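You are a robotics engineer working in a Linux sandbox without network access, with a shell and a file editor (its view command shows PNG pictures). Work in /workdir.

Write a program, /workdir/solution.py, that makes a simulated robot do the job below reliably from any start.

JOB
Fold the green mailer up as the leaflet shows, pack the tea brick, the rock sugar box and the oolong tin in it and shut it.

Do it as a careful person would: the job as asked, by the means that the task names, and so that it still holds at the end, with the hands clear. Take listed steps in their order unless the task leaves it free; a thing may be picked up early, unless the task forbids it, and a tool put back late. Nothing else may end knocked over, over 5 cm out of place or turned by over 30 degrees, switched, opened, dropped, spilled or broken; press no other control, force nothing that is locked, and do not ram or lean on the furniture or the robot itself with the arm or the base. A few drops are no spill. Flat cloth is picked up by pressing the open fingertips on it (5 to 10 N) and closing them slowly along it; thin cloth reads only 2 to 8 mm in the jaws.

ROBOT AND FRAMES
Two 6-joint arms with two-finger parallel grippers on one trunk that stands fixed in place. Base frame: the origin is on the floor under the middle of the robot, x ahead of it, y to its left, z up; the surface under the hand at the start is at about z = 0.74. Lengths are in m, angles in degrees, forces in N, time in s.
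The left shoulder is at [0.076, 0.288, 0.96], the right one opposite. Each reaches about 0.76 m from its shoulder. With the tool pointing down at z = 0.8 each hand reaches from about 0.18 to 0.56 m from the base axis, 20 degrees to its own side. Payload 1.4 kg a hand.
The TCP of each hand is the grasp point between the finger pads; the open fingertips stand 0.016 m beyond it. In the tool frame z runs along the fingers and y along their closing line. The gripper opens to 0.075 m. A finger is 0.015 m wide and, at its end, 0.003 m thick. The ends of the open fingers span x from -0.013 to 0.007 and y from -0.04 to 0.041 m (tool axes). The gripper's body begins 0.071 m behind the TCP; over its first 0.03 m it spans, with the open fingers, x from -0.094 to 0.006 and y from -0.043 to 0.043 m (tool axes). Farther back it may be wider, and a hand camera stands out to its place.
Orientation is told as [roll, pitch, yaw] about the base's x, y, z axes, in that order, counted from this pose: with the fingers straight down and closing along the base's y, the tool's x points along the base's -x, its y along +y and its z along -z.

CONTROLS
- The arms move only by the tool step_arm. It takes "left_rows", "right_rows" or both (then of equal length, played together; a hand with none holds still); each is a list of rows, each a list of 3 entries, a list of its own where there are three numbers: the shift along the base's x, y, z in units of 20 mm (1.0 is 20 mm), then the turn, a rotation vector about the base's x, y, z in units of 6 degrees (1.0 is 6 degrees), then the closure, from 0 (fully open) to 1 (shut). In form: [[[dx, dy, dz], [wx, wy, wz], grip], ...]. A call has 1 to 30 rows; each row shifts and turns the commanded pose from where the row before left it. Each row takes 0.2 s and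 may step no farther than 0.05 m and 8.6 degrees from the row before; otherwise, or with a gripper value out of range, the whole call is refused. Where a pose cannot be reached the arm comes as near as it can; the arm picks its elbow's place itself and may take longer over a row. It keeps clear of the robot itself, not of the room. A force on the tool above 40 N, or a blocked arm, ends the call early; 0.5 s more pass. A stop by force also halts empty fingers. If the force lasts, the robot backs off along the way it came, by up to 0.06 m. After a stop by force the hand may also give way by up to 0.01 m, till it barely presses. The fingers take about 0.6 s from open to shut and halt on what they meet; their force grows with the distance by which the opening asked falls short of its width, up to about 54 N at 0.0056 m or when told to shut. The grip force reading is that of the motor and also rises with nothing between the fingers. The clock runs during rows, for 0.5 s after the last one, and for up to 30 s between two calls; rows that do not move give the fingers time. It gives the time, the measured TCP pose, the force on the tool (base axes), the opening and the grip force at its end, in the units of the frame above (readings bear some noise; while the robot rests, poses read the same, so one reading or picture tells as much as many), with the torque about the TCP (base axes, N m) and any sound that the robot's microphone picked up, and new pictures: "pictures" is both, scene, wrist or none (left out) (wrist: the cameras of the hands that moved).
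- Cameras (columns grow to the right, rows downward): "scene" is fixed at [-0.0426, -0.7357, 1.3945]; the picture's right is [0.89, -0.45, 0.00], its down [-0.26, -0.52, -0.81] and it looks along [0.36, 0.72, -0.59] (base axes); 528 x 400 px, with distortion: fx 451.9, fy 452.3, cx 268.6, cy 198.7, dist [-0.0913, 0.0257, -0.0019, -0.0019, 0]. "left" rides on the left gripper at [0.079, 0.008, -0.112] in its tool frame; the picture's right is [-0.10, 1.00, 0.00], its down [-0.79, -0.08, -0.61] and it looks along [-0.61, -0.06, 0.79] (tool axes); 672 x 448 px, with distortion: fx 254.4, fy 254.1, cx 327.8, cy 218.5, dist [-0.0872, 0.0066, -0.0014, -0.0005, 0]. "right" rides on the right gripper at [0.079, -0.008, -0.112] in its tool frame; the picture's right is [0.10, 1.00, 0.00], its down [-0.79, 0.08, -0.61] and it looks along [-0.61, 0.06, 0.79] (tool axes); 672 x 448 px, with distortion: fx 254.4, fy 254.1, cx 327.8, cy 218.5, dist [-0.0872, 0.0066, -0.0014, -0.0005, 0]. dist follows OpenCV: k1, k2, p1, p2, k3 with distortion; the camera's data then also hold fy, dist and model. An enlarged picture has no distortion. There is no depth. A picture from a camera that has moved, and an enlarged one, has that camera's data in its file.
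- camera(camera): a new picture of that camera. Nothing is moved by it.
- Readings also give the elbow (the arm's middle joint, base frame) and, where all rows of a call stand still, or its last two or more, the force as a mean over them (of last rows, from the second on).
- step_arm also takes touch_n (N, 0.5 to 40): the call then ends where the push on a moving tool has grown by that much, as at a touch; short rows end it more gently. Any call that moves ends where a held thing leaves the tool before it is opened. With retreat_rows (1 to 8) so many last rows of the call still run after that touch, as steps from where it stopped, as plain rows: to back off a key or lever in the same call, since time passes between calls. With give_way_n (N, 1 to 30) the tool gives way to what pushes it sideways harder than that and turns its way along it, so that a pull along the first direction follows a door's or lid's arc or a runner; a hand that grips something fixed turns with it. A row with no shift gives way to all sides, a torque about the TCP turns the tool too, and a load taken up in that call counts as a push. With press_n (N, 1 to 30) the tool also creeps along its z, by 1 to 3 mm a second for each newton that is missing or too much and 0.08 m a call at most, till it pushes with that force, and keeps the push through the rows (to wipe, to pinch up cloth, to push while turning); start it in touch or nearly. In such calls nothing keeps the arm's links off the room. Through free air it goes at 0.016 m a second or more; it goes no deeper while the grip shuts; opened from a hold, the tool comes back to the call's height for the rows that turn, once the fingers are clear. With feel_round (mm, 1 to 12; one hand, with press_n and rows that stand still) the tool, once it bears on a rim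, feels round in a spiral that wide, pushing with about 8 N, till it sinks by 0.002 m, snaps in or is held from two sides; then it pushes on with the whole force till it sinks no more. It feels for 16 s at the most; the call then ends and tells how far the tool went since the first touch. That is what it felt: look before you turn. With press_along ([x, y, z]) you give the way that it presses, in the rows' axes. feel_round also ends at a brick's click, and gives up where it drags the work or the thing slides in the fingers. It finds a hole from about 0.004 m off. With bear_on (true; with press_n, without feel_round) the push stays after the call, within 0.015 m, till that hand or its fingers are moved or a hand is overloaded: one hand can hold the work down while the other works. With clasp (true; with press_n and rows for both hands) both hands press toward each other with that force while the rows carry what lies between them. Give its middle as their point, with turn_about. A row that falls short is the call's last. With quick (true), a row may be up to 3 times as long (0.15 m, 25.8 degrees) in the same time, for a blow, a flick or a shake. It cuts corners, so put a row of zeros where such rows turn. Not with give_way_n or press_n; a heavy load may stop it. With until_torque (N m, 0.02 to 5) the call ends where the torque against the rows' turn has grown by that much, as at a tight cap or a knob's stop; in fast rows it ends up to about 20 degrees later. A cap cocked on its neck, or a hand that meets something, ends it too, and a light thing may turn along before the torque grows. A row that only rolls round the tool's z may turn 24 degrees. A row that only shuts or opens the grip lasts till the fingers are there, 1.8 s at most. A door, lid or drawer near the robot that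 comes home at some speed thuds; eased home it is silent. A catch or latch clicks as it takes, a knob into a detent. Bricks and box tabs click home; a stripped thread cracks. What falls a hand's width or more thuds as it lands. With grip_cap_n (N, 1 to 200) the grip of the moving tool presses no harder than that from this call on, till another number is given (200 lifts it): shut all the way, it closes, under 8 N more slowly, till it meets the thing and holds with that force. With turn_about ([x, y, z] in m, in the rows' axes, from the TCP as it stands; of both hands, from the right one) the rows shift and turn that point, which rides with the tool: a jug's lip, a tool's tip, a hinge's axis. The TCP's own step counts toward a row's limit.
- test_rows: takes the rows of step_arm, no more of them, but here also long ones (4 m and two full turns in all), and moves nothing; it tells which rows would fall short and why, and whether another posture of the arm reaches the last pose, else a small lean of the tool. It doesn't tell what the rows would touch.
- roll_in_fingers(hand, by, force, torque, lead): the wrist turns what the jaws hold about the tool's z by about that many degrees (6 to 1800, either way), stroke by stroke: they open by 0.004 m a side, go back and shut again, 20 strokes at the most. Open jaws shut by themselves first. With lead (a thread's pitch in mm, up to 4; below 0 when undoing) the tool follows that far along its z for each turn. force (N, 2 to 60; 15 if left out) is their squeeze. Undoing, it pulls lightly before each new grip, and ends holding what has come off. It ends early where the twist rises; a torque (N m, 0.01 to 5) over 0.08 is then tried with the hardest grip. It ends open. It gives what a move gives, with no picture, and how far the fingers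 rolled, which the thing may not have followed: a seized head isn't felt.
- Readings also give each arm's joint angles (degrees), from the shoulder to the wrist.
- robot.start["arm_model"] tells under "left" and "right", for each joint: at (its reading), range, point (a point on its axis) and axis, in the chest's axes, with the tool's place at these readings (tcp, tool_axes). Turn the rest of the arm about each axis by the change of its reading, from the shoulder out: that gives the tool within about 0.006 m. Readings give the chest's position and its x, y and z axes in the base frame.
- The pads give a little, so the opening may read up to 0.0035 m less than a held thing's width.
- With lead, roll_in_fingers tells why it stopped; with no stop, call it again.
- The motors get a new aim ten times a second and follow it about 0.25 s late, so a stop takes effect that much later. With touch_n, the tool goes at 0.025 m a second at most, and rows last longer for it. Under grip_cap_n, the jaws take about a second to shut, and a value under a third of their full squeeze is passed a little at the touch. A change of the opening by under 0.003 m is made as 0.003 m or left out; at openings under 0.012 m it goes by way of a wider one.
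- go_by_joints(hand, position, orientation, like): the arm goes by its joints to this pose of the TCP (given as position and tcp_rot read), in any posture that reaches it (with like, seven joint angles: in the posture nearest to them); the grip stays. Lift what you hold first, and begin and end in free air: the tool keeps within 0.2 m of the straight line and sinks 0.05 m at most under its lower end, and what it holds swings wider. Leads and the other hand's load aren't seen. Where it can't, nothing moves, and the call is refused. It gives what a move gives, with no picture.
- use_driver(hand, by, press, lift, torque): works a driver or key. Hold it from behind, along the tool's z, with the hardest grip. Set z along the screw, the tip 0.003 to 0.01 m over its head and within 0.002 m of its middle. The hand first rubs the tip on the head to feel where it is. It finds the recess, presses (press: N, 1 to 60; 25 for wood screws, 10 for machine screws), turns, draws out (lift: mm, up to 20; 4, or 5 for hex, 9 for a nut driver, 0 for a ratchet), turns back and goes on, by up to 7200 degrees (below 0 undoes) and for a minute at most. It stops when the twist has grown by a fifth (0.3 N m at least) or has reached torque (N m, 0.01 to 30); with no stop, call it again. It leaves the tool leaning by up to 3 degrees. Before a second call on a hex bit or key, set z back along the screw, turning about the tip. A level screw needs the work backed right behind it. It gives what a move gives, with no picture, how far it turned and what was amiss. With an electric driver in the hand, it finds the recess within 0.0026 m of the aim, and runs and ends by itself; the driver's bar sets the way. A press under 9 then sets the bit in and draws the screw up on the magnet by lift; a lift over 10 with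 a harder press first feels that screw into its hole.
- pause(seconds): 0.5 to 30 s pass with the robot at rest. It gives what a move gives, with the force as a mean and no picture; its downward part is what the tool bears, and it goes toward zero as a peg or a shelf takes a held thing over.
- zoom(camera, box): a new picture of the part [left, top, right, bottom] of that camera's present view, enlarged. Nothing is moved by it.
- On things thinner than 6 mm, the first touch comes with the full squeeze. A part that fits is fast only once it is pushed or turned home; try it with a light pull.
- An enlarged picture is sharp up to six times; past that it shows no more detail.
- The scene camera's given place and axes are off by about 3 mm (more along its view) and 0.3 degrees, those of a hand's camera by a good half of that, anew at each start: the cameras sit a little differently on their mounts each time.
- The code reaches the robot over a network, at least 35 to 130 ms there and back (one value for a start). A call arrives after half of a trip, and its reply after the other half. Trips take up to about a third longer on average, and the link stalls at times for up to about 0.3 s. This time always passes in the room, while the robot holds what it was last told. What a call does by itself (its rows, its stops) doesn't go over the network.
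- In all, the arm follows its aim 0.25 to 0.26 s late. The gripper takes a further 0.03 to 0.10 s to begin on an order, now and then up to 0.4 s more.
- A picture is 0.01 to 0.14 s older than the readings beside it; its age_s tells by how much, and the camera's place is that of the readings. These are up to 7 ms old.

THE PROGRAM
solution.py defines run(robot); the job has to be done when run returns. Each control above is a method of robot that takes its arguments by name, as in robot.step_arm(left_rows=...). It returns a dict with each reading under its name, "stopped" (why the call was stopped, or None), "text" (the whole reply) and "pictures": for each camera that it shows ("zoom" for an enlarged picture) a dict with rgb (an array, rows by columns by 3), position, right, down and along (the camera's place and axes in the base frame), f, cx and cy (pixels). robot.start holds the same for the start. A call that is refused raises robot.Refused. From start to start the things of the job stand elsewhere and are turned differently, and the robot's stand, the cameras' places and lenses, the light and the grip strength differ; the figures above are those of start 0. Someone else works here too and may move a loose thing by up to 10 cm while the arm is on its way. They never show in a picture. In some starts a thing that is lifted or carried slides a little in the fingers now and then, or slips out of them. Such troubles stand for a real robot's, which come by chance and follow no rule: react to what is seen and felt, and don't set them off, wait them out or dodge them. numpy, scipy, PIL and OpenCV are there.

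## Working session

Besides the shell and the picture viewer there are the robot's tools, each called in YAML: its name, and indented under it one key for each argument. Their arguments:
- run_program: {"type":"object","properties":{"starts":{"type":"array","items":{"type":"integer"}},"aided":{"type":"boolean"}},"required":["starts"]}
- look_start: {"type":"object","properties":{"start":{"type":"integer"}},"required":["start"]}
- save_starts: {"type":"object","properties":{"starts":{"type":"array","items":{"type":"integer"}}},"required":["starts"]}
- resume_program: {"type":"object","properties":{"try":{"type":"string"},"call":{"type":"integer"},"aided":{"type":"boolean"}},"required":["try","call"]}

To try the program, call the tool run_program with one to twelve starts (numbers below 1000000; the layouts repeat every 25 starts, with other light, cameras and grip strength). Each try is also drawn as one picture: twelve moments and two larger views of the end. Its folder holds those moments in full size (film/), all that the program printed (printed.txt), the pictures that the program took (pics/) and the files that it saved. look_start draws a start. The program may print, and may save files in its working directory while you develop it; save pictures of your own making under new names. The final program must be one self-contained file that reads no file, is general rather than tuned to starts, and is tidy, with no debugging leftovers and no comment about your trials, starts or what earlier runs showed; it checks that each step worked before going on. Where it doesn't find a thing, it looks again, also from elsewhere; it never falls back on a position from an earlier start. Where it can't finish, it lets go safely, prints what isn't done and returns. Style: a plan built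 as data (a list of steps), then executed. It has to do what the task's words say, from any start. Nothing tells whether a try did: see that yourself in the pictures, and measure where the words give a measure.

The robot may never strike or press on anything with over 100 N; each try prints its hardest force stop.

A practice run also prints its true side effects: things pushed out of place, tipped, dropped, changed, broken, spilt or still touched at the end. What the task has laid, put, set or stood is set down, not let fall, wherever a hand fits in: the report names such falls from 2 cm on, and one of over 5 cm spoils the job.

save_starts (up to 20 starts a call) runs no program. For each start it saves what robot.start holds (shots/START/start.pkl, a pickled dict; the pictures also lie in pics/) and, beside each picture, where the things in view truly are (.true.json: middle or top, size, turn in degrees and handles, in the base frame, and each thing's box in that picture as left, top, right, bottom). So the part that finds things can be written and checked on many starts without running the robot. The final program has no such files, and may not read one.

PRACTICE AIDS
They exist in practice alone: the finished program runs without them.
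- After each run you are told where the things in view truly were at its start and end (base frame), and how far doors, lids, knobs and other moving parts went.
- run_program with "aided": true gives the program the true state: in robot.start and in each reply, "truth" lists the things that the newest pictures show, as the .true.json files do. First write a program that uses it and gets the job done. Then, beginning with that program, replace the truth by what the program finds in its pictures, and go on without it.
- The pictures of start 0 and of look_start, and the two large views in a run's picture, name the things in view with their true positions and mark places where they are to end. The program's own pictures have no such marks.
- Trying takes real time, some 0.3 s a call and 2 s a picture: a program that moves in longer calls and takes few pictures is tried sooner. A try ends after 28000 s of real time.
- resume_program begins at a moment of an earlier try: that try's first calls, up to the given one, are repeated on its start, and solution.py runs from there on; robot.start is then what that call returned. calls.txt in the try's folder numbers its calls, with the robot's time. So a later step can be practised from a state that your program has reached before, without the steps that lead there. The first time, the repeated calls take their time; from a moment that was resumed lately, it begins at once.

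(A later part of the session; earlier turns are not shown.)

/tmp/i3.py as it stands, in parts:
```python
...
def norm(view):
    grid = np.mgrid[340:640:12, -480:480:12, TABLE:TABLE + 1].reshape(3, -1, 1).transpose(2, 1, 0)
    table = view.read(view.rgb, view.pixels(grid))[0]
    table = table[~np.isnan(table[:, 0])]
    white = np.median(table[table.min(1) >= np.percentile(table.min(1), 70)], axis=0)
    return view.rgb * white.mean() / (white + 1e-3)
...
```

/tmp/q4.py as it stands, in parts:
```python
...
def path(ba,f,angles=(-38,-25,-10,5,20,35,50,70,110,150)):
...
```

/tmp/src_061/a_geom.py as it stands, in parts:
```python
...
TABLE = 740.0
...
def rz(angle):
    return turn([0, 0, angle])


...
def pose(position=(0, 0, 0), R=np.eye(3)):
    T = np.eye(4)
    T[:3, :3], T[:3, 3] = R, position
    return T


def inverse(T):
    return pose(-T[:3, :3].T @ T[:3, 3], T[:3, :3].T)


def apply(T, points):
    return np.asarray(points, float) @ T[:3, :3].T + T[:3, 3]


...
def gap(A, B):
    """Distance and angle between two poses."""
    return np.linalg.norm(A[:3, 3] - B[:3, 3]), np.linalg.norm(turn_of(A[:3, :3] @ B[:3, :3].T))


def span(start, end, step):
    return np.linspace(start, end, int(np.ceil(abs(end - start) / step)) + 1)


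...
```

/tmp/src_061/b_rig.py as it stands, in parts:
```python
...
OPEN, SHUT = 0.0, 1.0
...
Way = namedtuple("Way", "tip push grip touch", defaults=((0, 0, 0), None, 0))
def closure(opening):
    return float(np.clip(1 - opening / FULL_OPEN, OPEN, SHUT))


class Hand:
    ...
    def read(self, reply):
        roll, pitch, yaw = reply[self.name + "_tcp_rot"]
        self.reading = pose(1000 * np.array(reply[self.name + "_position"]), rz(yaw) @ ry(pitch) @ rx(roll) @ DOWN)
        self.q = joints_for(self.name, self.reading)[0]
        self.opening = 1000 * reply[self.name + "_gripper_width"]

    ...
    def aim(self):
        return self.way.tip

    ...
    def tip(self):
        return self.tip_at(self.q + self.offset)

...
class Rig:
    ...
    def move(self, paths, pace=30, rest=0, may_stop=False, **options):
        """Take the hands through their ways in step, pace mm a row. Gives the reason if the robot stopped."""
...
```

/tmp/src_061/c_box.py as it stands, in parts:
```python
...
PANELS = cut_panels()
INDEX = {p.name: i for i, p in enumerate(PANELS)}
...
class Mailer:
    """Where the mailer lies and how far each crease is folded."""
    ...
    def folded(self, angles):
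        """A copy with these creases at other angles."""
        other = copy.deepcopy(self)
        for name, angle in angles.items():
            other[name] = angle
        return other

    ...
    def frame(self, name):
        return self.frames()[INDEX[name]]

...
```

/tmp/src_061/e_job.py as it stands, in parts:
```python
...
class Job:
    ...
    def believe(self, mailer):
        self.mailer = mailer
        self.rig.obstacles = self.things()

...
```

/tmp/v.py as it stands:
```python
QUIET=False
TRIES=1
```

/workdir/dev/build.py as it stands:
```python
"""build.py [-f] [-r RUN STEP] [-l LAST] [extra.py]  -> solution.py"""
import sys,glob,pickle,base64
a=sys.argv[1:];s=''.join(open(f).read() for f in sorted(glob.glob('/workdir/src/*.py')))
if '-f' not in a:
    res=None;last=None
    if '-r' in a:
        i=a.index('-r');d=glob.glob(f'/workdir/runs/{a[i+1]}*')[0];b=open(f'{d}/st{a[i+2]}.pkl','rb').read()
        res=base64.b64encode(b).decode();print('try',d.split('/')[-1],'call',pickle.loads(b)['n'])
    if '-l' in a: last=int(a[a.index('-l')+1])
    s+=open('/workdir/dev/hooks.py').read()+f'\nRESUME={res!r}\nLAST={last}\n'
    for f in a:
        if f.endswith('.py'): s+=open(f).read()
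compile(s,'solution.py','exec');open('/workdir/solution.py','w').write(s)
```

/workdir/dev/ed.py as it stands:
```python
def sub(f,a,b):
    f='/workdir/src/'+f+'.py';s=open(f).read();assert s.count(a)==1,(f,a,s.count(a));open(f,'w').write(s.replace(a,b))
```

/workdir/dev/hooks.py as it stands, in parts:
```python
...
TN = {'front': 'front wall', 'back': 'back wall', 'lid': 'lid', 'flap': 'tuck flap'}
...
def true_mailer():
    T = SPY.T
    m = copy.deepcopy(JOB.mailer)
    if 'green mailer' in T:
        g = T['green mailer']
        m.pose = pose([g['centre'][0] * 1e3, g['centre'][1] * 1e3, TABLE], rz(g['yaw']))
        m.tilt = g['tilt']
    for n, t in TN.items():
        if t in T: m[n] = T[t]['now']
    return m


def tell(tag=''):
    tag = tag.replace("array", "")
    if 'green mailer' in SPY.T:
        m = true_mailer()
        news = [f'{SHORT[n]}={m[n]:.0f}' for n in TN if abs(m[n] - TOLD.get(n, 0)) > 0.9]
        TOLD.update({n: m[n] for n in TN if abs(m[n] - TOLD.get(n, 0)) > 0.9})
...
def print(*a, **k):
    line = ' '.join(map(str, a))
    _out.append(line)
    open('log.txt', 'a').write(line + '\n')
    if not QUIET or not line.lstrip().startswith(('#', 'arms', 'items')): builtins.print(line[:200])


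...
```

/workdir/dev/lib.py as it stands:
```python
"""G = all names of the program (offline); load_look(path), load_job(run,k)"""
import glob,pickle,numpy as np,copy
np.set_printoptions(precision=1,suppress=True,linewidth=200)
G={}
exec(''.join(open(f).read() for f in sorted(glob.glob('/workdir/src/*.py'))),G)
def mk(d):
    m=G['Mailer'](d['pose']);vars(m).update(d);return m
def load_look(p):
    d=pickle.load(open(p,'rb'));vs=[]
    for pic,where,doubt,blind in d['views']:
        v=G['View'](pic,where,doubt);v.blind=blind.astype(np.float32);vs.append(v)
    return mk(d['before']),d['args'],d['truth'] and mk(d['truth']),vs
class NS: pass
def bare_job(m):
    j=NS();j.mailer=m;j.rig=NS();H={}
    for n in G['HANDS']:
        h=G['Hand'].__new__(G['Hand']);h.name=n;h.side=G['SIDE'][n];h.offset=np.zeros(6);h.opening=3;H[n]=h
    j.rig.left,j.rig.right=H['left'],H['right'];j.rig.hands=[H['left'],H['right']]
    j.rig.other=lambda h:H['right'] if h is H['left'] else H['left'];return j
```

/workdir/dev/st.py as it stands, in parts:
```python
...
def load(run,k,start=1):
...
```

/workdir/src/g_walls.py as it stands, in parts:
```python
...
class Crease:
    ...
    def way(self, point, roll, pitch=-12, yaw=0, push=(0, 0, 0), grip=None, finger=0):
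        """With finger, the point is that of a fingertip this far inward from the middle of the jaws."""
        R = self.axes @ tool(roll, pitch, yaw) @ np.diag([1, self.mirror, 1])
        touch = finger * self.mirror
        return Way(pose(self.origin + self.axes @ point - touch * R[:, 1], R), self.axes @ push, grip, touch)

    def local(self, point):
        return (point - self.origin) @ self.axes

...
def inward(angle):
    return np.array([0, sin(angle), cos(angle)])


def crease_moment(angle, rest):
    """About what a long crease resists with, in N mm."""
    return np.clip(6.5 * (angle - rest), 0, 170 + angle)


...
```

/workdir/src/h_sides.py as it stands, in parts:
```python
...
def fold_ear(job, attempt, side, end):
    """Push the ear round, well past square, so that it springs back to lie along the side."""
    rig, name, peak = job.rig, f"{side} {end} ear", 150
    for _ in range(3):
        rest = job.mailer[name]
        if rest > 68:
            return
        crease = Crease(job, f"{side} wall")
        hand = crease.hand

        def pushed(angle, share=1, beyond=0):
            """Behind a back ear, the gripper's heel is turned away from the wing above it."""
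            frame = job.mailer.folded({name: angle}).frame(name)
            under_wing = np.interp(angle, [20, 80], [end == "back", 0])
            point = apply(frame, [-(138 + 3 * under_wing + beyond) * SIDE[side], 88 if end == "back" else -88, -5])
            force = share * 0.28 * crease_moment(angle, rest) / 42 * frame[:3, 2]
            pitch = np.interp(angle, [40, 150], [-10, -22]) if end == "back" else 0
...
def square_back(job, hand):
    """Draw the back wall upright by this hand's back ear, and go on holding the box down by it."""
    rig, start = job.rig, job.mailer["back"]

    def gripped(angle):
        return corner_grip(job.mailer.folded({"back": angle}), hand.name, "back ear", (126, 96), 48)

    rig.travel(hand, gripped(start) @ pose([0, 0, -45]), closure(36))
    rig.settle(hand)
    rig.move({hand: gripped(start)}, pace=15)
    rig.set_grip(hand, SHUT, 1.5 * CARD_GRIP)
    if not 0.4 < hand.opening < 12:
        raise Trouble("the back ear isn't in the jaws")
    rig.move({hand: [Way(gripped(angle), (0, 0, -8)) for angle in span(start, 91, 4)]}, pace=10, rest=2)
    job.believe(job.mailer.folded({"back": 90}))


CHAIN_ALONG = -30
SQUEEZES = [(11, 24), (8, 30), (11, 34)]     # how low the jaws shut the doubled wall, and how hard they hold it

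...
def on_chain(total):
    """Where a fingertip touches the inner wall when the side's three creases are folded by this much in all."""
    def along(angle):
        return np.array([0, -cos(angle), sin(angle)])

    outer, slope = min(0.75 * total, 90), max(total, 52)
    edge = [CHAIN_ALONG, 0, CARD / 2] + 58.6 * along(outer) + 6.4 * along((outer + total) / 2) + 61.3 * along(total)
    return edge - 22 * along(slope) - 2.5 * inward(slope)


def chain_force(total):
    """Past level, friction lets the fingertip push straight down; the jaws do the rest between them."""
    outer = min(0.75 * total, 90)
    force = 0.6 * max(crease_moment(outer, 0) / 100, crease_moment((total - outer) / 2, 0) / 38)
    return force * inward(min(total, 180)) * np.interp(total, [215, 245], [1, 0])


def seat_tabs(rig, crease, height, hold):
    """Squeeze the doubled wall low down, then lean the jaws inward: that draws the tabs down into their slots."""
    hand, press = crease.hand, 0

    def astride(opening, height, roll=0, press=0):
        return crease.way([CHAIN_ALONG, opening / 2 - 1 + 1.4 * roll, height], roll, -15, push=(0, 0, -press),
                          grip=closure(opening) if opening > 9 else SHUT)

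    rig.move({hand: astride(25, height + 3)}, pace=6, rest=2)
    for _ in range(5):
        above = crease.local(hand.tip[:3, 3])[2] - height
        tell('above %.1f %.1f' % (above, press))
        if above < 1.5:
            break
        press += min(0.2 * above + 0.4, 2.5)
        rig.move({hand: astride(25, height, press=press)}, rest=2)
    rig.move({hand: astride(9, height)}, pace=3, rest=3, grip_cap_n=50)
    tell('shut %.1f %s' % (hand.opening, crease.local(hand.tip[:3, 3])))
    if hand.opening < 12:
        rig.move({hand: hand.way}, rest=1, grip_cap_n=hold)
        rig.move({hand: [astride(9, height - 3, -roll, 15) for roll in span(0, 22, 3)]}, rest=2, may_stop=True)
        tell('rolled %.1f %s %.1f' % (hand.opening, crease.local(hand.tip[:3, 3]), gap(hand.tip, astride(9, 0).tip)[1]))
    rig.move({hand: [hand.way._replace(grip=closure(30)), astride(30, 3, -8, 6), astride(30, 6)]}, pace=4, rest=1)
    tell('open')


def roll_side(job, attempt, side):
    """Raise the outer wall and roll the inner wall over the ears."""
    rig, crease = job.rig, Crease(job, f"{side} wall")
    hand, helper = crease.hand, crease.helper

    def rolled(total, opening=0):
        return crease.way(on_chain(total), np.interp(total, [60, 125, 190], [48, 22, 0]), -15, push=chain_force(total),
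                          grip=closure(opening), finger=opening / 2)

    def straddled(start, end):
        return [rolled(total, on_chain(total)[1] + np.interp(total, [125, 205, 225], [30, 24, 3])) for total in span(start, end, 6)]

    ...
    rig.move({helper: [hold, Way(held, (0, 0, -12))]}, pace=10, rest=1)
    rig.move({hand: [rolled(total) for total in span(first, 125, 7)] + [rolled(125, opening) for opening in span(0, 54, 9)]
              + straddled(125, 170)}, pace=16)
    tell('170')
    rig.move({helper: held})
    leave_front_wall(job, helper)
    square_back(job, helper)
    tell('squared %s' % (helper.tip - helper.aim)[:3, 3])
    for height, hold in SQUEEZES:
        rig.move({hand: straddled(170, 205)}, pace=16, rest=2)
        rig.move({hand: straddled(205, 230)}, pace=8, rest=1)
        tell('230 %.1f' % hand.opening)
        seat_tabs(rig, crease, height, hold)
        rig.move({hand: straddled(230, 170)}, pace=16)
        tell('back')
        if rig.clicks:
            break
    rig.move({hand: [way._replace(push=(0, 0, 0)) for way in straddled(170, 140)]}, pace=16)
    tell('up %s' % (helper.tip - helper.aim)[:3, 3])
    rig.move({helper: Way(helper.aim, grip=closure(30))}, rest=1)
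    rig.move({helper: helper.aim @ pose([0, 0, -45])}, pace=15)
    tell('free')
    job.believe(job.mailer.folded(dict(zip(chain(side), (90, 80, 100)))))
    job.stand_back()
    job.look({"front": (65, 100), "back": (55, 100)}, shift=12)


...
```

resume_program:
  try: "064_start2"
  call: 365
  aided: true

```text
start 2: the program ran to its end; ended at 943 s after 37 calls; force stops 1, the hardest at 40 N; side effects: gift right side is still touched; gift right inner is still touched; picture: runs/065_start2/film.png
truly, at the start (base frame, m): green mailer middle [0.373, 0.136, 0.741], turned -124.0 degrees; tea brick middle [0.568, -0.159, 0.749], turned -163.0 degrees; green mailer inside top [0.376, 0.134, 0.743], turned -124.0 degrees; rock sugar box middle [0.437, -0.325, 0.75], turned 177.0 degrees; oolong tin middle [0.417, 0.387, 0.75], turned 107.0 degrees; green mailer front wall middle [0.3, 0.185, 0.741], turned to 0.0 degrees (shut 90.0, open 0.0); green mailer right front ear middle [0.233, 0.084, 0.741], turned to -0.0 degrees (shut 90.0, open 0.0); green mailer right outer wall middle [0.302, 0.03, 0.741], turned to -0.0 degrees (shut 90.0, open 0.0); green mailer right inner wall middle [0.266, -0.023, 0.741], turned to 0.0 degrees (shut 90.0, open 0.0); green mailer left front ear middle [0.368, 0.285, 0.741], turned to -0.0 degrees (shut 90.0, open 0.0); green mailer right wall top middle [0.284, 0.003, 0.741], turned to 0.0 degrees (shut 90.0, open 0.0); green mailer back wall middle [0.446, 0.087, 0.741], turned to -0.0 degrees (shut 90.0, open 0.0); green mailer left outer wall middle [0.443, 0.242, 0.741], turned to -0.0 degrees (shut 90.0, open 0.0); green mailer right back ear middle [0.378, -0.012, 0.741], turned to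 0.0 degrees (shut 90.0, open 0.0); green mailer left wall top middle [0.461, 0.269, 0.741], turned to 0.0 degrees (shut 90.0, open 0.0); green mailer left back ear middle [0.512, 0.189, 0.741], turned to 0.0 degrees (shut 90.0, open 0.0)
truly, at the end (base frame, m): green mailer middle [0.44, -0.013, 0.78], turned -94.0 degrees; tea brick middle [0.496, -0.383, 0.749], turned 179.0 degrees; green mailer inside top [0.445, -0.013, 0.781], turned -94.0 degrees; rock sugar box middle [0.394, -0.381, 0.75], turned 179.0 degrees; oolong tin middle [0.413, 0.429, 0.75], turned 8.0 degrees; green mailer right front ear middle [0.401, -0.098, 0.829], turned to 89.1 degrees (shut 90.0, open 0.0); green mailer right inner wall middle [0.438, -0.082, 0.835], turned to 95.8 degrees (shut 90.0, open 0.0); green mailer right outer wall middle [0.436, -0.105, 0.827], turned to 86.8 degrees (shut 90.0, open 0.0); green mailer right wall top middle [0.438, -0.098, 0.858], turned to 48.4 degrees (shut 90.0, open 0.0); green mailer left lid wing middle [0.529, 0.109, 0.868], turned to -0.8 degrees (shut 90.0, open 0.0); green mailer right back ear middle [0.472, -0.103, 0.826], turned to 89.0 degrees (shut 90.0, open 0.0); green mailer front wall middle [0.382, -0.002, 0.812], turned to 85.4 degrees (shut 90.0, open 0.0); green mailer left back ear middle [0.487, 0.092, 0.787], turned to 68.9 degrees (shut 90.0, open 0.0); green mailer left front ear middle [0.414, 0.091, 0.792], turned to 84.5 degrees (shut 90.0, open 0.0); green mailer lid middle [0.522, 0.003, 0.887], turned to -0.7 degrees (shut 90.0, open 0.0); green mailer back wall middle [0.505, -0.012, 0.804], turned to 83.6 degrees (shut 90.0, open 0.0)
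truly, parts that move: green mailer front wall turns from 90 (shut) to 0 (open) degrees: 0 at the start, 0 to 157.7 on the way, 85.4 at the end; green mailer right front ear turns from 90 (shut) to 0 (open) degrees: -0 at the start, -66.4 to 153.3 on the way, 89.1 at the end; green mailer right outer wall turns from 90 (shut) to 0 (open) degrees: -0 at the start, -0 to 90.4 on the way, 86.8 at the end; green mailer right inner wall turns from 90 (shut) to 0 (open) degrees: 0 at the start, 0 to 116.4 on the way, 95.8 at the end; green mailer left front ear turns from 90 (shut) to 0 (open) degrees: -0 at the start, -66.4 to 162.3 on the way, 84.5 at the end; green mailer right wall top turns from 90 (shut) to 0 (open) degrees: 0 at the start, 0 to 71.7 on the way, 48.4 at the end; green mailer back wall turns from 90 (shut) to 0 (open) degrees: -0 at the start, -0 to 84 on the way, 83.6 at the end; green mailer left outer wall turns from 90 (shut) to 0 (open) degrees: -0 at the start, -0 to 0.6 on the way, 0 at the end
#373 under T@436,-5,-92 t20 fr=55 ba=58 LFE=85 LBE=72 RFE=80 RBE=78
#376 170 T@439,-7,-92 fr=89 RFE=90 RBE=97 RW=90 RT=39 RI=38
#386 squared [-2.7 -2.5 -0.3] T@439,-7,-92 fr=86 LBE=71 RBE=90 RW=89 RT=42 RG=-2
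#388 230 36.5 T@440,-7,-91 RT=72 RI=53
#389 above 29.8 0.0 T@440,-7,-91 RT=69 RI=72
#390 above 28.9 2.5 T@440,-7,-91 RI=74
#391 above 27.8 5.0 T@440,-7,-91 RW=90 RT=68 RI=76
#392 above 26.7 7.5 T@440,-7,-91 RI=77
#393 above 25.9 10.0 T@440,-7,-91 RT=66 RI=78
#395 shut 8.3 [-11.5   1.6  37.9] T@441,-7,-91 RT=63 RI=116
#397 rolled 13.2 [ 4.4  7.9 34.7] 15.2 T@452,4,-88 LBE=69
  #398 stopped: stopped in row 1 (right hand): the force on the tool passed its limit at 40 N (the readings are from 
roll the right side wall over till it clicks: the arm stopped: stopped in row 1 (right hand): the force on the tool passed its limit at 40 N (the readings are from after the stop); the commanded pose 
#402 [14] roll the right side wall over till it clicks (0s) @434,5,-90 | T@440,-13,-94 t12 ba=84 RFE=89 RW=87 RT=48 RI=96
FAILED at 14 roll the right side wall over till it clicks
END fr=85 ba=84 LFE=84 LBE=69 RFE=89 RBE=89 RW=87 RT=48 RI=96 RG=-2
```

```bash
cd /workdir && python3 - <<'E'
import sys;sys.path.insert(0,'dev')
from ed import sub
sub('h_sides','"back ear", (126, 96), 48)','"back ear", (138, 90), 42)')
sub('h_sides','Way(gripped(angle), (0, 0, -8))','Way(gripped(angle), (0, 0, -12))')
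sub('h_sides','edge - 22 * along(slope)','edge - np.interp(total, [90, 170], [20, 12]) * along(slope)')
sub('h_sides','''    """Past level, friction lets the fingertip push straight down; the jaws do the rest between them."""
    outer = min(0.75 * total, 90)
    force = 0.6 * max(crease_moment(outer, 0) / 100, crease_moment((total - outer) / 2, 0) / 38)
    return force * inward(min(total, 180)) * np.interp(total, [215, 245], [1, 0])
''','''    """Past level, friction lets the fingertip push straight down; the jaws do the rest between them."""
    outer = min(0.75 * total, 90)
    force = 0.6 * max(crease_moment(outer, 0) / 100, crease_moment((total - outer) / 2, 0) / 44)
    return (force + np.interp(total, [205, 225], [0, 2.5])) * inward(min(total, 180))
''')
sub('h_sides','''    rig.move({hand: astride(25, height + 3)}, pace=6, rest=2)
    for _ in range(5):
        above = crease.local(hand.tip[:3, 3])[2] - height
        tell('above %.1f %.1f' % (above, press))
        if above < 1.5:
            break
        press += min(0.2 * above + 0.4, 2.5)
        rig.move({hand: astride(25, height, press=press)}, rest=2)
''','')
sub('h_sides','hand, press = crease.hand, 0','hand = crease.hand')
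sub('h_sides','''        return [rolled(total, on_chain(total)[1] + np.interp(total, [125, 205, 225], [30, 24, 3])) for total in span(start, end, 6)]''',
'''        return [rolled(total, on_chain(total)[1] + np.interp(total, [125, 180, 205, 225], [30, 17, 14, 3]))
                for total in span(start, end, 5)]''')
sub('h_sides','''        rig.move({hand: straddled(205, 230)}, pace=8, rest=1)
        tell('230 %.1f' % hand.opening)
''','''        rig.move({hand: straddled(205, 230)}, pace=4, rest=2)
        tell('230 %.1f %s %s' % (hand.opening, crease.local(hand.tip[:3, 3]), crease.local(hand.aim[:3, 3])))
        rig.move({hand: straddled(230, 250)}, pace=3, rest=2)
        tell('250 %.1f %s %s' % (hand.opening, crease.local(hand.tip[:3, 3]), crease.local(hand.aim[:3, 3])))
''')
sub('h_sides','astride(30, 3, -8, 6), astride(30, 6)]','astride(30, height - 3, -8, 6), astride(30, height)]')
sub('h_sides','straddled(230, 170)','straddled(240, 170)')
s=open('dev/hooks.py').read()
s=s.replace('''        if t in T: m[n] = T[t]['now']
    return m
''','''        if t in T: m[n] = T[t]['now']
    for wall, kids in (('back', ['lid', 'left wing', 'right wing', 'left back ear', 'right back ear']), ('front', ['left front ear', 'right front ear'])):
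        kid = next((k for k in kids if TN[k] in SPY.fresh), None)
        if kid and TN[wall] not in SPY.fresh and 'green mailer' in SPY.fresh and not m.tilt and 30 < m[wall] < 110 and m['lid'] < 10:
            o = np.array([c[:2] for c in PANELS[INDEX[kid]].outline]); mid = [*(o.min(0) + o.max(0)) / 2, 1.35]
            a = np.arange(30, 110, 1.)
            m[wall] = a[np.argmin([np.linalg.norm(apply(m.folded({wall: x}).frame(kid), mid) - np.array(T[TN[kid]]['centre']) * 1e3) for x in a])]
    return m
''')
open('dev/hooks.py','w').write(s)
E
python3 - <<'E'
import pickle,sys;sys.path.insert(0,'/workdir/dev')
from lib import *
globals().update(G)
st=pickle.load(open('/workdir/runs/064_start2/st14.pkl','rb'));T=st['T']
g=T['green mailer'];m=Mailer(pose([g['centre'][0]*1e3,g['centre'][1]*1e3,TABLE],rz(g['yaw'])))
N={'front':'front wall','back':'back wall','lid':'lid','left wing':'left lid wing','right wing':'right lid wing','left back ear':'left back ear','right back ear':'right back ear','left front ear':'left front ear','right front ear':'right front ear'}
for n,t in N.items(): m[n]=T[t]['now']
for n,t in N.items():
    print(n,m[n],apply(inverse(m.frame(n)),np.array(T[t]['centre'])*1e3),(lambda o:(o.min(0)+o.max(0))/2)(np.array([c[:2] for c in PANELS[INDEX[n]].outline])))
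E
python3 dev/build.py -r 064_start2 14 -l 16 /tmp/v.py
```

```text
front 72.7 [ -0.8 -88.1   1. ] [  0.  -88.3]
back 57.8 [ 0.7 87.7  1.4] [ 0.  87.6]
lid -0.5 [  0.9 174.    1.9] [  0.  174.1]
left wing 0.0 [-107.1  175.9    0.7] [-112.7  171.8]
right wing 0.0 [108.9 175.3   1.7] [112.7 171.8]
left back ear 71.7 [-121.1   86.7    2.3] [-123.4   88.8]
right back ear 78.0 [123.2  86.3   1.9] [123.4  88.8]
left front ear 84.7 [-121.9  -87.2    2.5] [-123.3  -89.2]
right front ear 79.9 [121.6 -87.4   2.1] [123.3 -89.2]
try 064_start2 call 365
```

```bash
cd /workdir && python3 - <<'E'
s=open('dev/hooks.py').read()
s=s.replace("mid = [*(o.min(0) + o.max(0)) / 2, 1.35]","M = cv2.moments(o.astype(np.float32)); mid = [M['m10'] / M['m00'], M['m01'] / M['m00'], 1.35]")
open('dev/hooks.py','w').write(s)
E
python3 dev/build.py -r 064_start2 14 -l 16 /tmp/v.py
```

```text
try 064_start2 call 365
```

resume_program:
  try: "064_start2"
  call: 365
  aided: true

```text
start 2: the program ran to its end; ended at 1020 s after 59 calls; force stops 0; side effects: none; picture: runs/066_start2/film.png
truly, at the start (base frame, m): green mailer middle [0.373, 0.136, 0.741], turned -124.0 degrees; tea brick middle [0.568, -0.159, 0.749], turned -163.0 degrees; green mailer inside top [0.376, 0.134, 0.743], turned -124.0 degrees; rock sugar box middle [0.437, -0.325, 0.75], turned 177.0 degrees; oolong tin middle [0.417, 0.387, 0.75], turned 107.0 degrees; green mailer front wall middle [0.3, 0.185, 0.741], turned to 0.0 degrees (shut 90.0, open 0.0); green mailer right front ear middle [0.233, 0.084, 0.741], turned to -0.0 degrees (shut 90.0, open 0.0); green mailer right outer wall middle [0.302, 0.03, 0.741], turned to -0.0 degrees (shut 90.0, open 0.0); green mailer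 right inner wall middle [0.266, -0.023, 0.741], turned to 0.0 degrees (shut 90.0, open 0.0); green mailer left front ear middle [0.368, 0.285, 0.741], turned to -0.0 degrees (shut 90.0, open 0.0); green mailer right wall top middle [0.284, 0.003, 0.741], turned to 0.0 degrees (shut 90.0, open 0.0); green mailer back wall middle [0.446, 0.087, 0.741], turned to -0.0 degrees (shut 90.0, open 0.0); green mailer left outer wall middle [0.443, 0.242, 0.741], turned to -0.0 degrees (shut 90.0, open 0.0); green mailer right back ear middle [0.378, -0.012, 0.741], turned to 0.0 degrees (shut 90.0, open 0.0); green mailer left wall top middle [0.461, 0.269, 0.741], turned to 0.0 degrees (shut 90.0, open 0.0); green mailer left back ear middle [0.512, 0.189, 0.741], turned to 0.0 degrees (shut 90.0, open 0.0)
truly, at the end (base frame, m): green mailer middle [0.426, 0.004, 0.741], turned -90.0 degrees; tea brick middle [0.496, -0.383, 0.749], turned 179.0 degrees; green mailer inside top [0.43, 0.004, 0.743], turned -90.0 degrees; rock sugar box middle [0.394, -0.381, 0.75], turned 179.0 degrees; oolong tin middle [0.413, 0.429, 0.75], turned 8.0 degrees; green mailer right inner wall middle [0.426, -0.12, 0.818], turned to 43.0 degrees (shut 90.0, open 0.0); green mailer right wall top middle [0.426, -0.132, 0.789], turned to 24.2 degrees (shut 90.0, open 0.0); green mailer left lid wing middle [0.519, 0.112, 0.853], turned to 0.0 degrees (shut 90.0, open 0.0); green mailer left inner wall middle [0.426, 0.196, 0.742], turned to 0.0 degrees (shut 90.0, open 0.0); green mailer left front ear middle [0.384, 0.102, 0.776], turned to 84.7 degrees (shut 90.0, open 0.0); green mailer left wall top middle [0.426, 0.164, 0.742], turned to 0.0 degrees (shut 90.0, open 0.0); green mailer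 right lid wing middle [0.519, -0.104, 0.853], turned to -1.4 degrees (shut 90.0, open 0.0); green mailer right front ear middle [0.383, -0.095, 0.776], turned to 79.9 degrees (shut 90.0, open 0.0); green mailer left back ear middle [0.469, 0.107, 0.775], turned to 71.8 degrees (shut 90.0, open 0.0); green mailer left outer wall middle [0.426, 0.132, 0.742], turned to 0.1 degrees (shut 90.0, open 0.0); green mailer right outer wall middle [0.426, -0.113, 0.764], turned to 49.8 degrees (shut 90.0, open 0.0)
truly, parts that move: green mailer front wall turns from 90 (shut) to 0 (open) degrees: 0 at the start, 0 to 89.3 on the way, 72.8 at the end; green mailer right front ear turns from 90 (shut) to 0 (open) degrees: -0 at the start, -0 to 113.6 on the way, 79.9 at the end; green mailer right outer wall turns from 90 (shut) to 0 (open) degrees: -0 at the start, -0 to 90.5 on the way, 49.8 at the end; green mailer right inner wall turns from 90 (shut) to 0 (open) degrees: 0 at the start, 0 to 122.9 on the way, 43 at the end; green mailer left front ear turns from 90 (shut) to 0 (open) degrees: -0 at the start, -0 to 84.7 on the way, 84.7 at the end; green mailer right wall top turns from 90 (shut) to 0 (open) degrees: 0 at the start, 0 to 59.2 on the way, 24.2 at the end; green mailer back wall turns from 90 (shut) to 0 (open) degrees: -0 at the start, -0 to 74.8 on the way, 73.9 at the end; green mailer left outer wall turns from 90 (shut) to 0 (open) degrees: -0 at the start, -0 to 0.5 on the way, 0.1 at the end
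#373 under T@436,-5,-92 t20 fr=55 ba=58 LFE=85 LBE=72 RFE=80 RBE=78
#376 170 T@439,-6,-92 fr=89 RFE=90 RBE=97 RW=90 RT=38 RI=40
#383 squared [-4.8 -0.6 -4.6] T@439,-6,-92 fr=86 ba=91 RBE=90 RT=39
#385 230 43.0 [-35.4  15.5  15.7] [-30.   18.3  26. ] T@439,-6,-92 ba=90 RT=42 RI=101
#386 250 29.3 [-38.8   6.9   3.5] [-30.   11.3  15.6] T@439,-6,-92 RT=40 RI=121
#387 shut 8.5 [-37.2  -0.2   4.7] T@440,-5,-91 fr=87 LBE=71 RT=56 RI=123
#389 rolled 17.0 [-36.8  -2.6   2.8] 13.1 T@441,-5,-90 fr=88 ba=88 RT=59 RI=120
#390 open T@441,-5,-90 fr=86 ba=90 RW=89 RT=48 RI=110
#391 back T@441,-5,-90 fr=87 ba=92 RFE=86 RW=66 RT=33 RI=70
#393 230 56.8 [-36.4  -8.8  25. ] [-30.   18.3  26. ] T@441,-5,-90 fr=85 ba=91 RFE=83 RBE=89 RW=54 RT=36 RI=82
#394 250 45.7 [-39.2 -18.2   7. ] [-30.   11.3  15.6] T@440,-4,-90 fr=86 ba=90 RFE=81 RW=50 RI=66
#395 shut 39.3 [-38.6 -16.9   9. ] T@441,-4,-91 fr=77 ba=91 RFE=79 RW=54 RI=52
#396 open T@440,-3,-91 fr=75 ba=90 RW=60 RT=32 RI=48
#397 back T@440,-3,-91 ba=92 RFE=81 RW=65 RT=31 RI=55
#399 230 41.5 [-17.3  13.7  39.4] [-30.   18.3  26. ] T@440,-3,-90 fr=77 ba=90 RFE=87 RW=83 RT=13 RI=40
#400 250 37.0 [-15.5   7.7  38.2] [-30.   11.3  15.6] T@441,-3,-90 fr=76 ba=91 RW=82 RT=3 RI=49
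#401 shut 10.0 [-14.4  -3.1  44.9] T@442,-3,-90 fr=63 RW=84 RT=8 RI=10
#403 rolled 9.2 [-17.5  -3.3  39.3] 17.0 T@442,-3,-90 fr=65 RFE=89 RW=89 RT=16 RI=9
#404 open T@441,-1,-91 ba=90 RFE=67 RW=48 RT=39 RI=37
#405 back T@438,1,-92 fr=69 ba=91 LBE=72 RFE=76 RW=61 RT=24 RI=41
#406 up [-6.3  3.8 -5.4] T@438,1,-92 RW=52 RG=-1
#408 free T@429,1,-88 fr=73 ba=74 RBE=78
#413 look s613 m0.31 d [-14.   10.4] 0.7 fr:78/73 RW:89/52 RT:79/24 RI:100/41
#419 ridge [-3.8 17.4 -0.2] T@429,3,-89 li=-1 RFE=114 RBE=107 RW=73 RT=28 RI=82
roll the right side wall over till it clicks: the tabs didn't click home
#424 [14] roll the right side wall over till it clicks (2s) @415,11,-87 | T@426,4,-90 fr=74 ba=73 RFE=80 RBE=78 RW=50 RT=24 RI=43
FAILED at 14 roll the right side wall over till it clicks
END fr=74 ba=73 li=-1 LFE=85 LBE=72 RFE=80 RBE=78 RW=50 RT=24 RI=43 RG=-1
```

```bash
cd /workdir && python3 - <<'E'
import sys;sys.path.insert(0,'dev')
from ed import sub
sub('h_sides','edge - np.interp(total, [90, 170], [20, 12]) * along(slope)','edge - 22 * along(slope)')
sub('h_sides','''crease_moment((total - outer) / 2, 0) / 44)
    return (force + np.interp(total, [205, 225], [0, 2.5])) * inward(min(total, 180))
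''','''crease_moment((total - outer) / 2, 0) / 38)
    return force * inward(min(total, 180))
''')
sub('h_sides','np.interp(total, [125, 180, 205, 225], [30, 17, 14, 3])','np.interp(total, [125, 205, 225], [30, 24, 3])')
sub('h_sides','''    job.believe(job.mailer.folded({"back": 90}))''','''    rig.move({hand: Way(gripped(90), (0, 0, -4.5))}, rest=1)
    job.believe(job.mailer.folded({"back": 90}))''')
s=open('src/h_sides.py').read()
a=s.index('def seat_tabs');b=s.index('def roll_side')
s=s[:a]+'''def seat_tabs(rig, crease, hold):
    """Squeeze the doubled wall low down, then lean the jaws inward: that draws the tabs down into their slots."""
    hand = crease.hand

    def astride(opening, height, roll=0, press=0):
        return crease.way([CHAIN_ALONG, opening / 2 - 1 + 1.3 * roll, height], roll, -15, push=(0, 0, -press),
                          grip=closure(opening) if opening > 9 else SHUT)

    rig.move({hand: astride(38, 6, press=5)}, pace=6, rest=2)
    tell('low %s' % crease.local(hand.tip[:3, 3]))
    rig.move({hand: astride(38, 9, press=-1)}, pace=6, rest=2)
    tell('raised %s' % crease.local(hand.tip[:3, 3]))
    rig.move({hand: astride(9, 9, press=-1)}, pace=3, rest=3, grip_cap_n=50)
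    tell('shut %.1f %s' % (hand.opening, crease.local(hand.tip[:3, 3])))
    if hand.opening < 12:
        rig.move({hand: hand.way}, rest=1, grip_cap_n=hold)
        for end in (8, 15, 22):
            rig.move({hand: [astride(9, 4, -roll, 13) for roll in span(end - 7, end, 3)]}, rest=1, may_stop=True)
            tell('rolled %.1f %s %.1f' % (hand.opening, crease.local(hand.tip[:3, 3]), gap(hand.tip, astride(9, 0).tip)[1]))
    rig.move({hand: [hand.way._replace(grip=closure(30)), astride(30, 3, -8, 6), astride(30, 6)]}, pace=4, rest=1)
    tell('open')


'''+s[b:]
a=s.index('    for height, hold in SQUEEZES');b=s.index("    tell('up %s'")
s=s[:a]+'''    rig.move({hand: straddled(170, 205)}, pace=16, rest=2)
    tell('205 %s' % (hand.tip - hand.aim)[:3, 3])
    rig.move({hand: straddled(205, 230)}, pace=8, rest=1)
    tell('230 %s' % (hand.tip - hand.aim)[:3, 3])
    for hold in SQUEEZES:
        seat_tabs(rig, crease, hold)
        if rig.clicks:
            break
    rig.move({hand: [way._replace(push=(0, 0, 0)) for way in straddled(230, 140)]}, pace=16)
'''+s[b:]
s=s.replace("SQUEEZES = [(11, 24), (8, 30), (11, 34)]","SQUEEZES = (22, 30, 16)")
open('src/h_sides.py','w').write(s)
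E
python3 dev/build.py -r 064_start2 14 -l 16 /tmp/v.py
```

```text
try 064_start2 call 365
```

resume_program:
  try: "064_start2"
  call: 365
  aided: true

```text
start 2: the program ran to its end; ended at 1082 s after 94 calls; force stops 1, the hardest at 40 N; side effects: none; picture: runs/067_start2/film.png
truly, at the start (base frame, m): green mailer middle [0.373, 0.136, 0.741], turned -124.0 degrees; tea brick middle [0.568, -0.159, 0.749], turned -163.0 degrees; green mailer inside top [0.376, 0.134, 0.743], turned -124.0 degrees; rock sugar box middle [0.437, -0.325, 0.75], turned 177.0 degrees; oolong tin middle [0.417, 0.387, 0.75], turned 107.0 degrees; green mailer front wall middle [0.3, 0.185, 0.741], turned to 0.0 degrees (shut 90.0, open 0.0); green mailer right front ear middle [0.233, 0.084, 0.741], turned to -0.0 degrees (shut 90.0, open 0.0); green mailer right outer wall middle [0.302, 0.03, 0.741], turned to -0.0 degrees (shut 90.0, open 0.0); green mailer right inner wall middle [0.266, -0.023, 0.741], turned to 0.0 degrees (shut 90.0, open 0.0); green mailer left front ear middle [0.368, 0.285, 0.741], turned to -0.0 degrees (shut 90.0, open 0.0); green mailer right wall top middle [0.284, 0.003, 0.741], turned to 0.0 degrees (shut 90.0, open 0.0); green mailer back wall middle [0.446, 0.087, 0.741], turned to -0.0 degrees (shut 90.0, open 0.0); green mailer left outer wall middle [0.443, 0.242, 0.741], turned to -0.0 degrees (shut 90.0, open 0.0); green mailer right back ear middle [0.378, -0.012, 0.741], turned to 0.0 degrees (shut 90.0, open 0.0); green mailer left wall top middle [0.461, 0.269, 0.741], turned to 0.0 degrees (shut 90.0, open 0.0); green mailer left back ear middle [0.512, 0.189, 0.741], turned to 0.0 degrees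 (shut 90.0, open 0.0)
truly, at the end (base frame, m): green mailer middle [0.444, 0.0, 0.741], turned -90.0 degrees; tea brick middle [0.496, -0.383, 0.749], turned 179.0 degrees; green mailer inside top [0.448, 0.0, 0.743], turned -90.0 degrees; rock sugar box middle [0.394, -0.381, 0.75], turned 179.0 degrees; oolong tin middle [0.413, 0.429, 0.75], turned 8.0 degrees; green mailer left front ear middle [0.411, 0.095, 0.77], turned to 89.5 degrees (shut 90.0, open 0.0); green mailer left wall top middle [0.445, 0.095, 0.8], turned to 83.4 degrees (shut 90.0, open 0.0); green mailer left inner wall middle [0.445, 0.091, 0.772], turned to 95.9 degrees (shut 90.0, open 0.0); green mailer left outer wall middle [0.445, 0.099, 0.771], turned to 89.5 degrees (shut 90.0, open 0.0); green mailer right wall top middle [0.444, -0.095, 0.799], turned to 92.5 degrees (shut 90.0, open 0.0); green mailer right lid wing middle [0.505, -0.109, 0.858], turned to -1.3 degrees (shut 90.0, open 0.0); green mailer left back ear middle [0.478, 0.095, 0.77], turned to 89.5 degrees (shut 90.0, open 0.0); green mailer right inner wall middle [0.444, -0.091, 0.771], turned to 86.8 degrees (shut 90.0, open 0.0); green mailer right outer wall middle [0.444, -0.098, 0.771], turned to 89.5 degrees (shut 90.0, open 0.0); green mailer right front ear middle [0.41, -0.095, 0.77], turned to 89.5 degrees (shut 90.0, open 0.0); green mailer front wall middle [0.385, 0.0, 0.77], turned to 89.1 degrees (shut 90.0, open 0.0)
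truly, parts that move: green mailer front wall turns from 90 (shut) to 0 (open) degrees: 0 at the start, 0 to 90.8 on the way, 89.1 at the end; green mailer right front ear turns from 90 (shut) to 0 (open) degrees: -0 at the start, -0 to 90.1 on the way, 89.5 at the end; green mailer right outer wall turns from 90 (shut) to 0 (open) degrees: -0 at the start, -0 to 90.5 on the way, 89.5 at the end; green mailer right inner wall turns from 90 (shut) to 0 (open) degrees: 0 at the start, 0 to 110.7 on the way, 86.8 at the end; green mailer left front ear turns from 90 (shut) to 0 (open) degrees: -0 at the start, -0 to 90 on the way, 89.5 at the end; green mailer right wall top turns from 90 (shut) to 0 (open) degrees: 0 at the start, 0 to 97.3 on the way, 92.5 at the end; green mailer back wall turns from 90 (shut) to 0 (open) degrees: -0 at the start, -0 to 91.3 on the way, 89 at the end; green mailer left outer wall turns from 90 (shut) to 0 (open) degrees: -0 at the start, -0 to 90.5 on the way, 89.5 at the end
1 ba=89 RT=78 RI=103
#394 rolled 17.5 [-30.8   1.8   2.9] 13.1 T@443,0,-91 fr=86
#395 open T@443,0,-91 ba=90 RI=101
#396 low [-32.8  13.1   2.9] T@443,0,-91
#397 raised [-29.   18.   10.5] T@443,0,-91
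#398 shut 8.5 [-29.    7.7  10.3] T@442,2,-92 RT=79
  #400 heard: click, click
#400 rolled 9.2 [-31.3   7.8   8.1] 3.5 T@442,2,-91 fr=87 ba=89 RT=80
#401 rolled 12.0 [-30.1   7.3   7.6] 7.5 T@443,2,-91 RI=100
#402 rolled 16.0 [-30.3   5.3   7. ] 12.3 T@443,2,-91 RT=82 RI=99
#403 open T@443,2,-91 fr=89 ba=90 RI=98
#404 up [-1.5  5.3 -1.7] T@443,2,-91 RG=-1
#406 free T@442,2,-91 fr=88 ba=91
#411 look s794 m0.19 d [-10.7  11.8] 1.6 RFE:77/90 RBE:79/90
#415 ridge [-3.1  1.4 -3.6] T@442,2,-91 li=-1 RT=95 RI=86
#418 [14] roll the right side wall over till it clicks (2s) @431,14,-89 | T@442,2,-91 RT=94
#424 under T@441,2,-91 t2 fr=89 li=0
#427 170 T@441,1,-91 fr=91 ba=88 LFE=90 LBE=90 LW=90 LT=60 LI=13
#437 squared [0.7 0.9 0.8] T@441,7,-90 LT=66 LI=10
#438 205 [-1.7  1.  -1.5] T@441,7,-90 LW=86 LT=94 LI=15
#439 230 [-1.3  2.9 -1. ] T@441,8,-90 LW=90 LT=99 LI=34
#440 low [-33.8  12.2   0.9] T@441,8,-90 LI=54
#441 raised [-32.5  14.5   5.3] T@441,7,-90 t1 LI=53
#442 shut 8.5 [-31.3   2.    6.2] T@442,4,-90 t1 LT=69 LI=111
#444 rolled 9.7 [-34.5   2.9   0.8] 4.8 T@442,4,-90 LT=73 LI=107
#445 rolled 13.8 [-35.1   1.   -0. ] 9.2 T@442,4,-90 LT=75 LI=105
#446 rolled 17.5 [-34.5   0.    0.2] 13.2 T@442,4,-91 LT=78 LI=102
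#447 open T@443,4,-91 fr=88 LI=100 RI=87
#448 low [-35.3  13.8   0.8] T@443,4,-91
#449 raised [-28.4  18.3  12. ] T@443,4,-91
  #450 heard: click, click
#450 shut 8.5 [-26.9   4.5   9.8] T@443,1,-91 LT=80
#452 rolled 9.2 [-30.5   5.6   6.7] 4.1 T@442,1,-91 ba=89
#453 rolled 12.3 [-30.7   4.7   6.4] 8.2 T@443,1,-91 fr=89 LT=82 LI=98
#454 rolled 16.5 [-30.5   2.4   5.8] 13.2 T@443,1,-91 LT=84 LI=97
  #455 stopped: stopped in row 1 (left hand): the force on the tool passed its limit at 40 N (the readings are from a
roll the left side wall over till it clicks: the arm stopped: stopped in row 1 (left hand): the force on the tool passed its limit at 40 N (the readings are from after the stop); the commanded pose is
  #458 left hand out of reach, approached as far as the arm can: row 3 (row 3: the arm would meet the other arm; shor
#459 [15] roll the left side wall over till it clicks (1s) @431,14,-89 | T@444,0,-90 RT=92
FAILED at 15 roll the left side wall over till it clicks
END fr=89 ba=89 LFE=90 LBE=90 LW=90 LT=83 LI=96 RFE=90 RBE=90 RW=90 RT=92 RI=87 RG=-1
```

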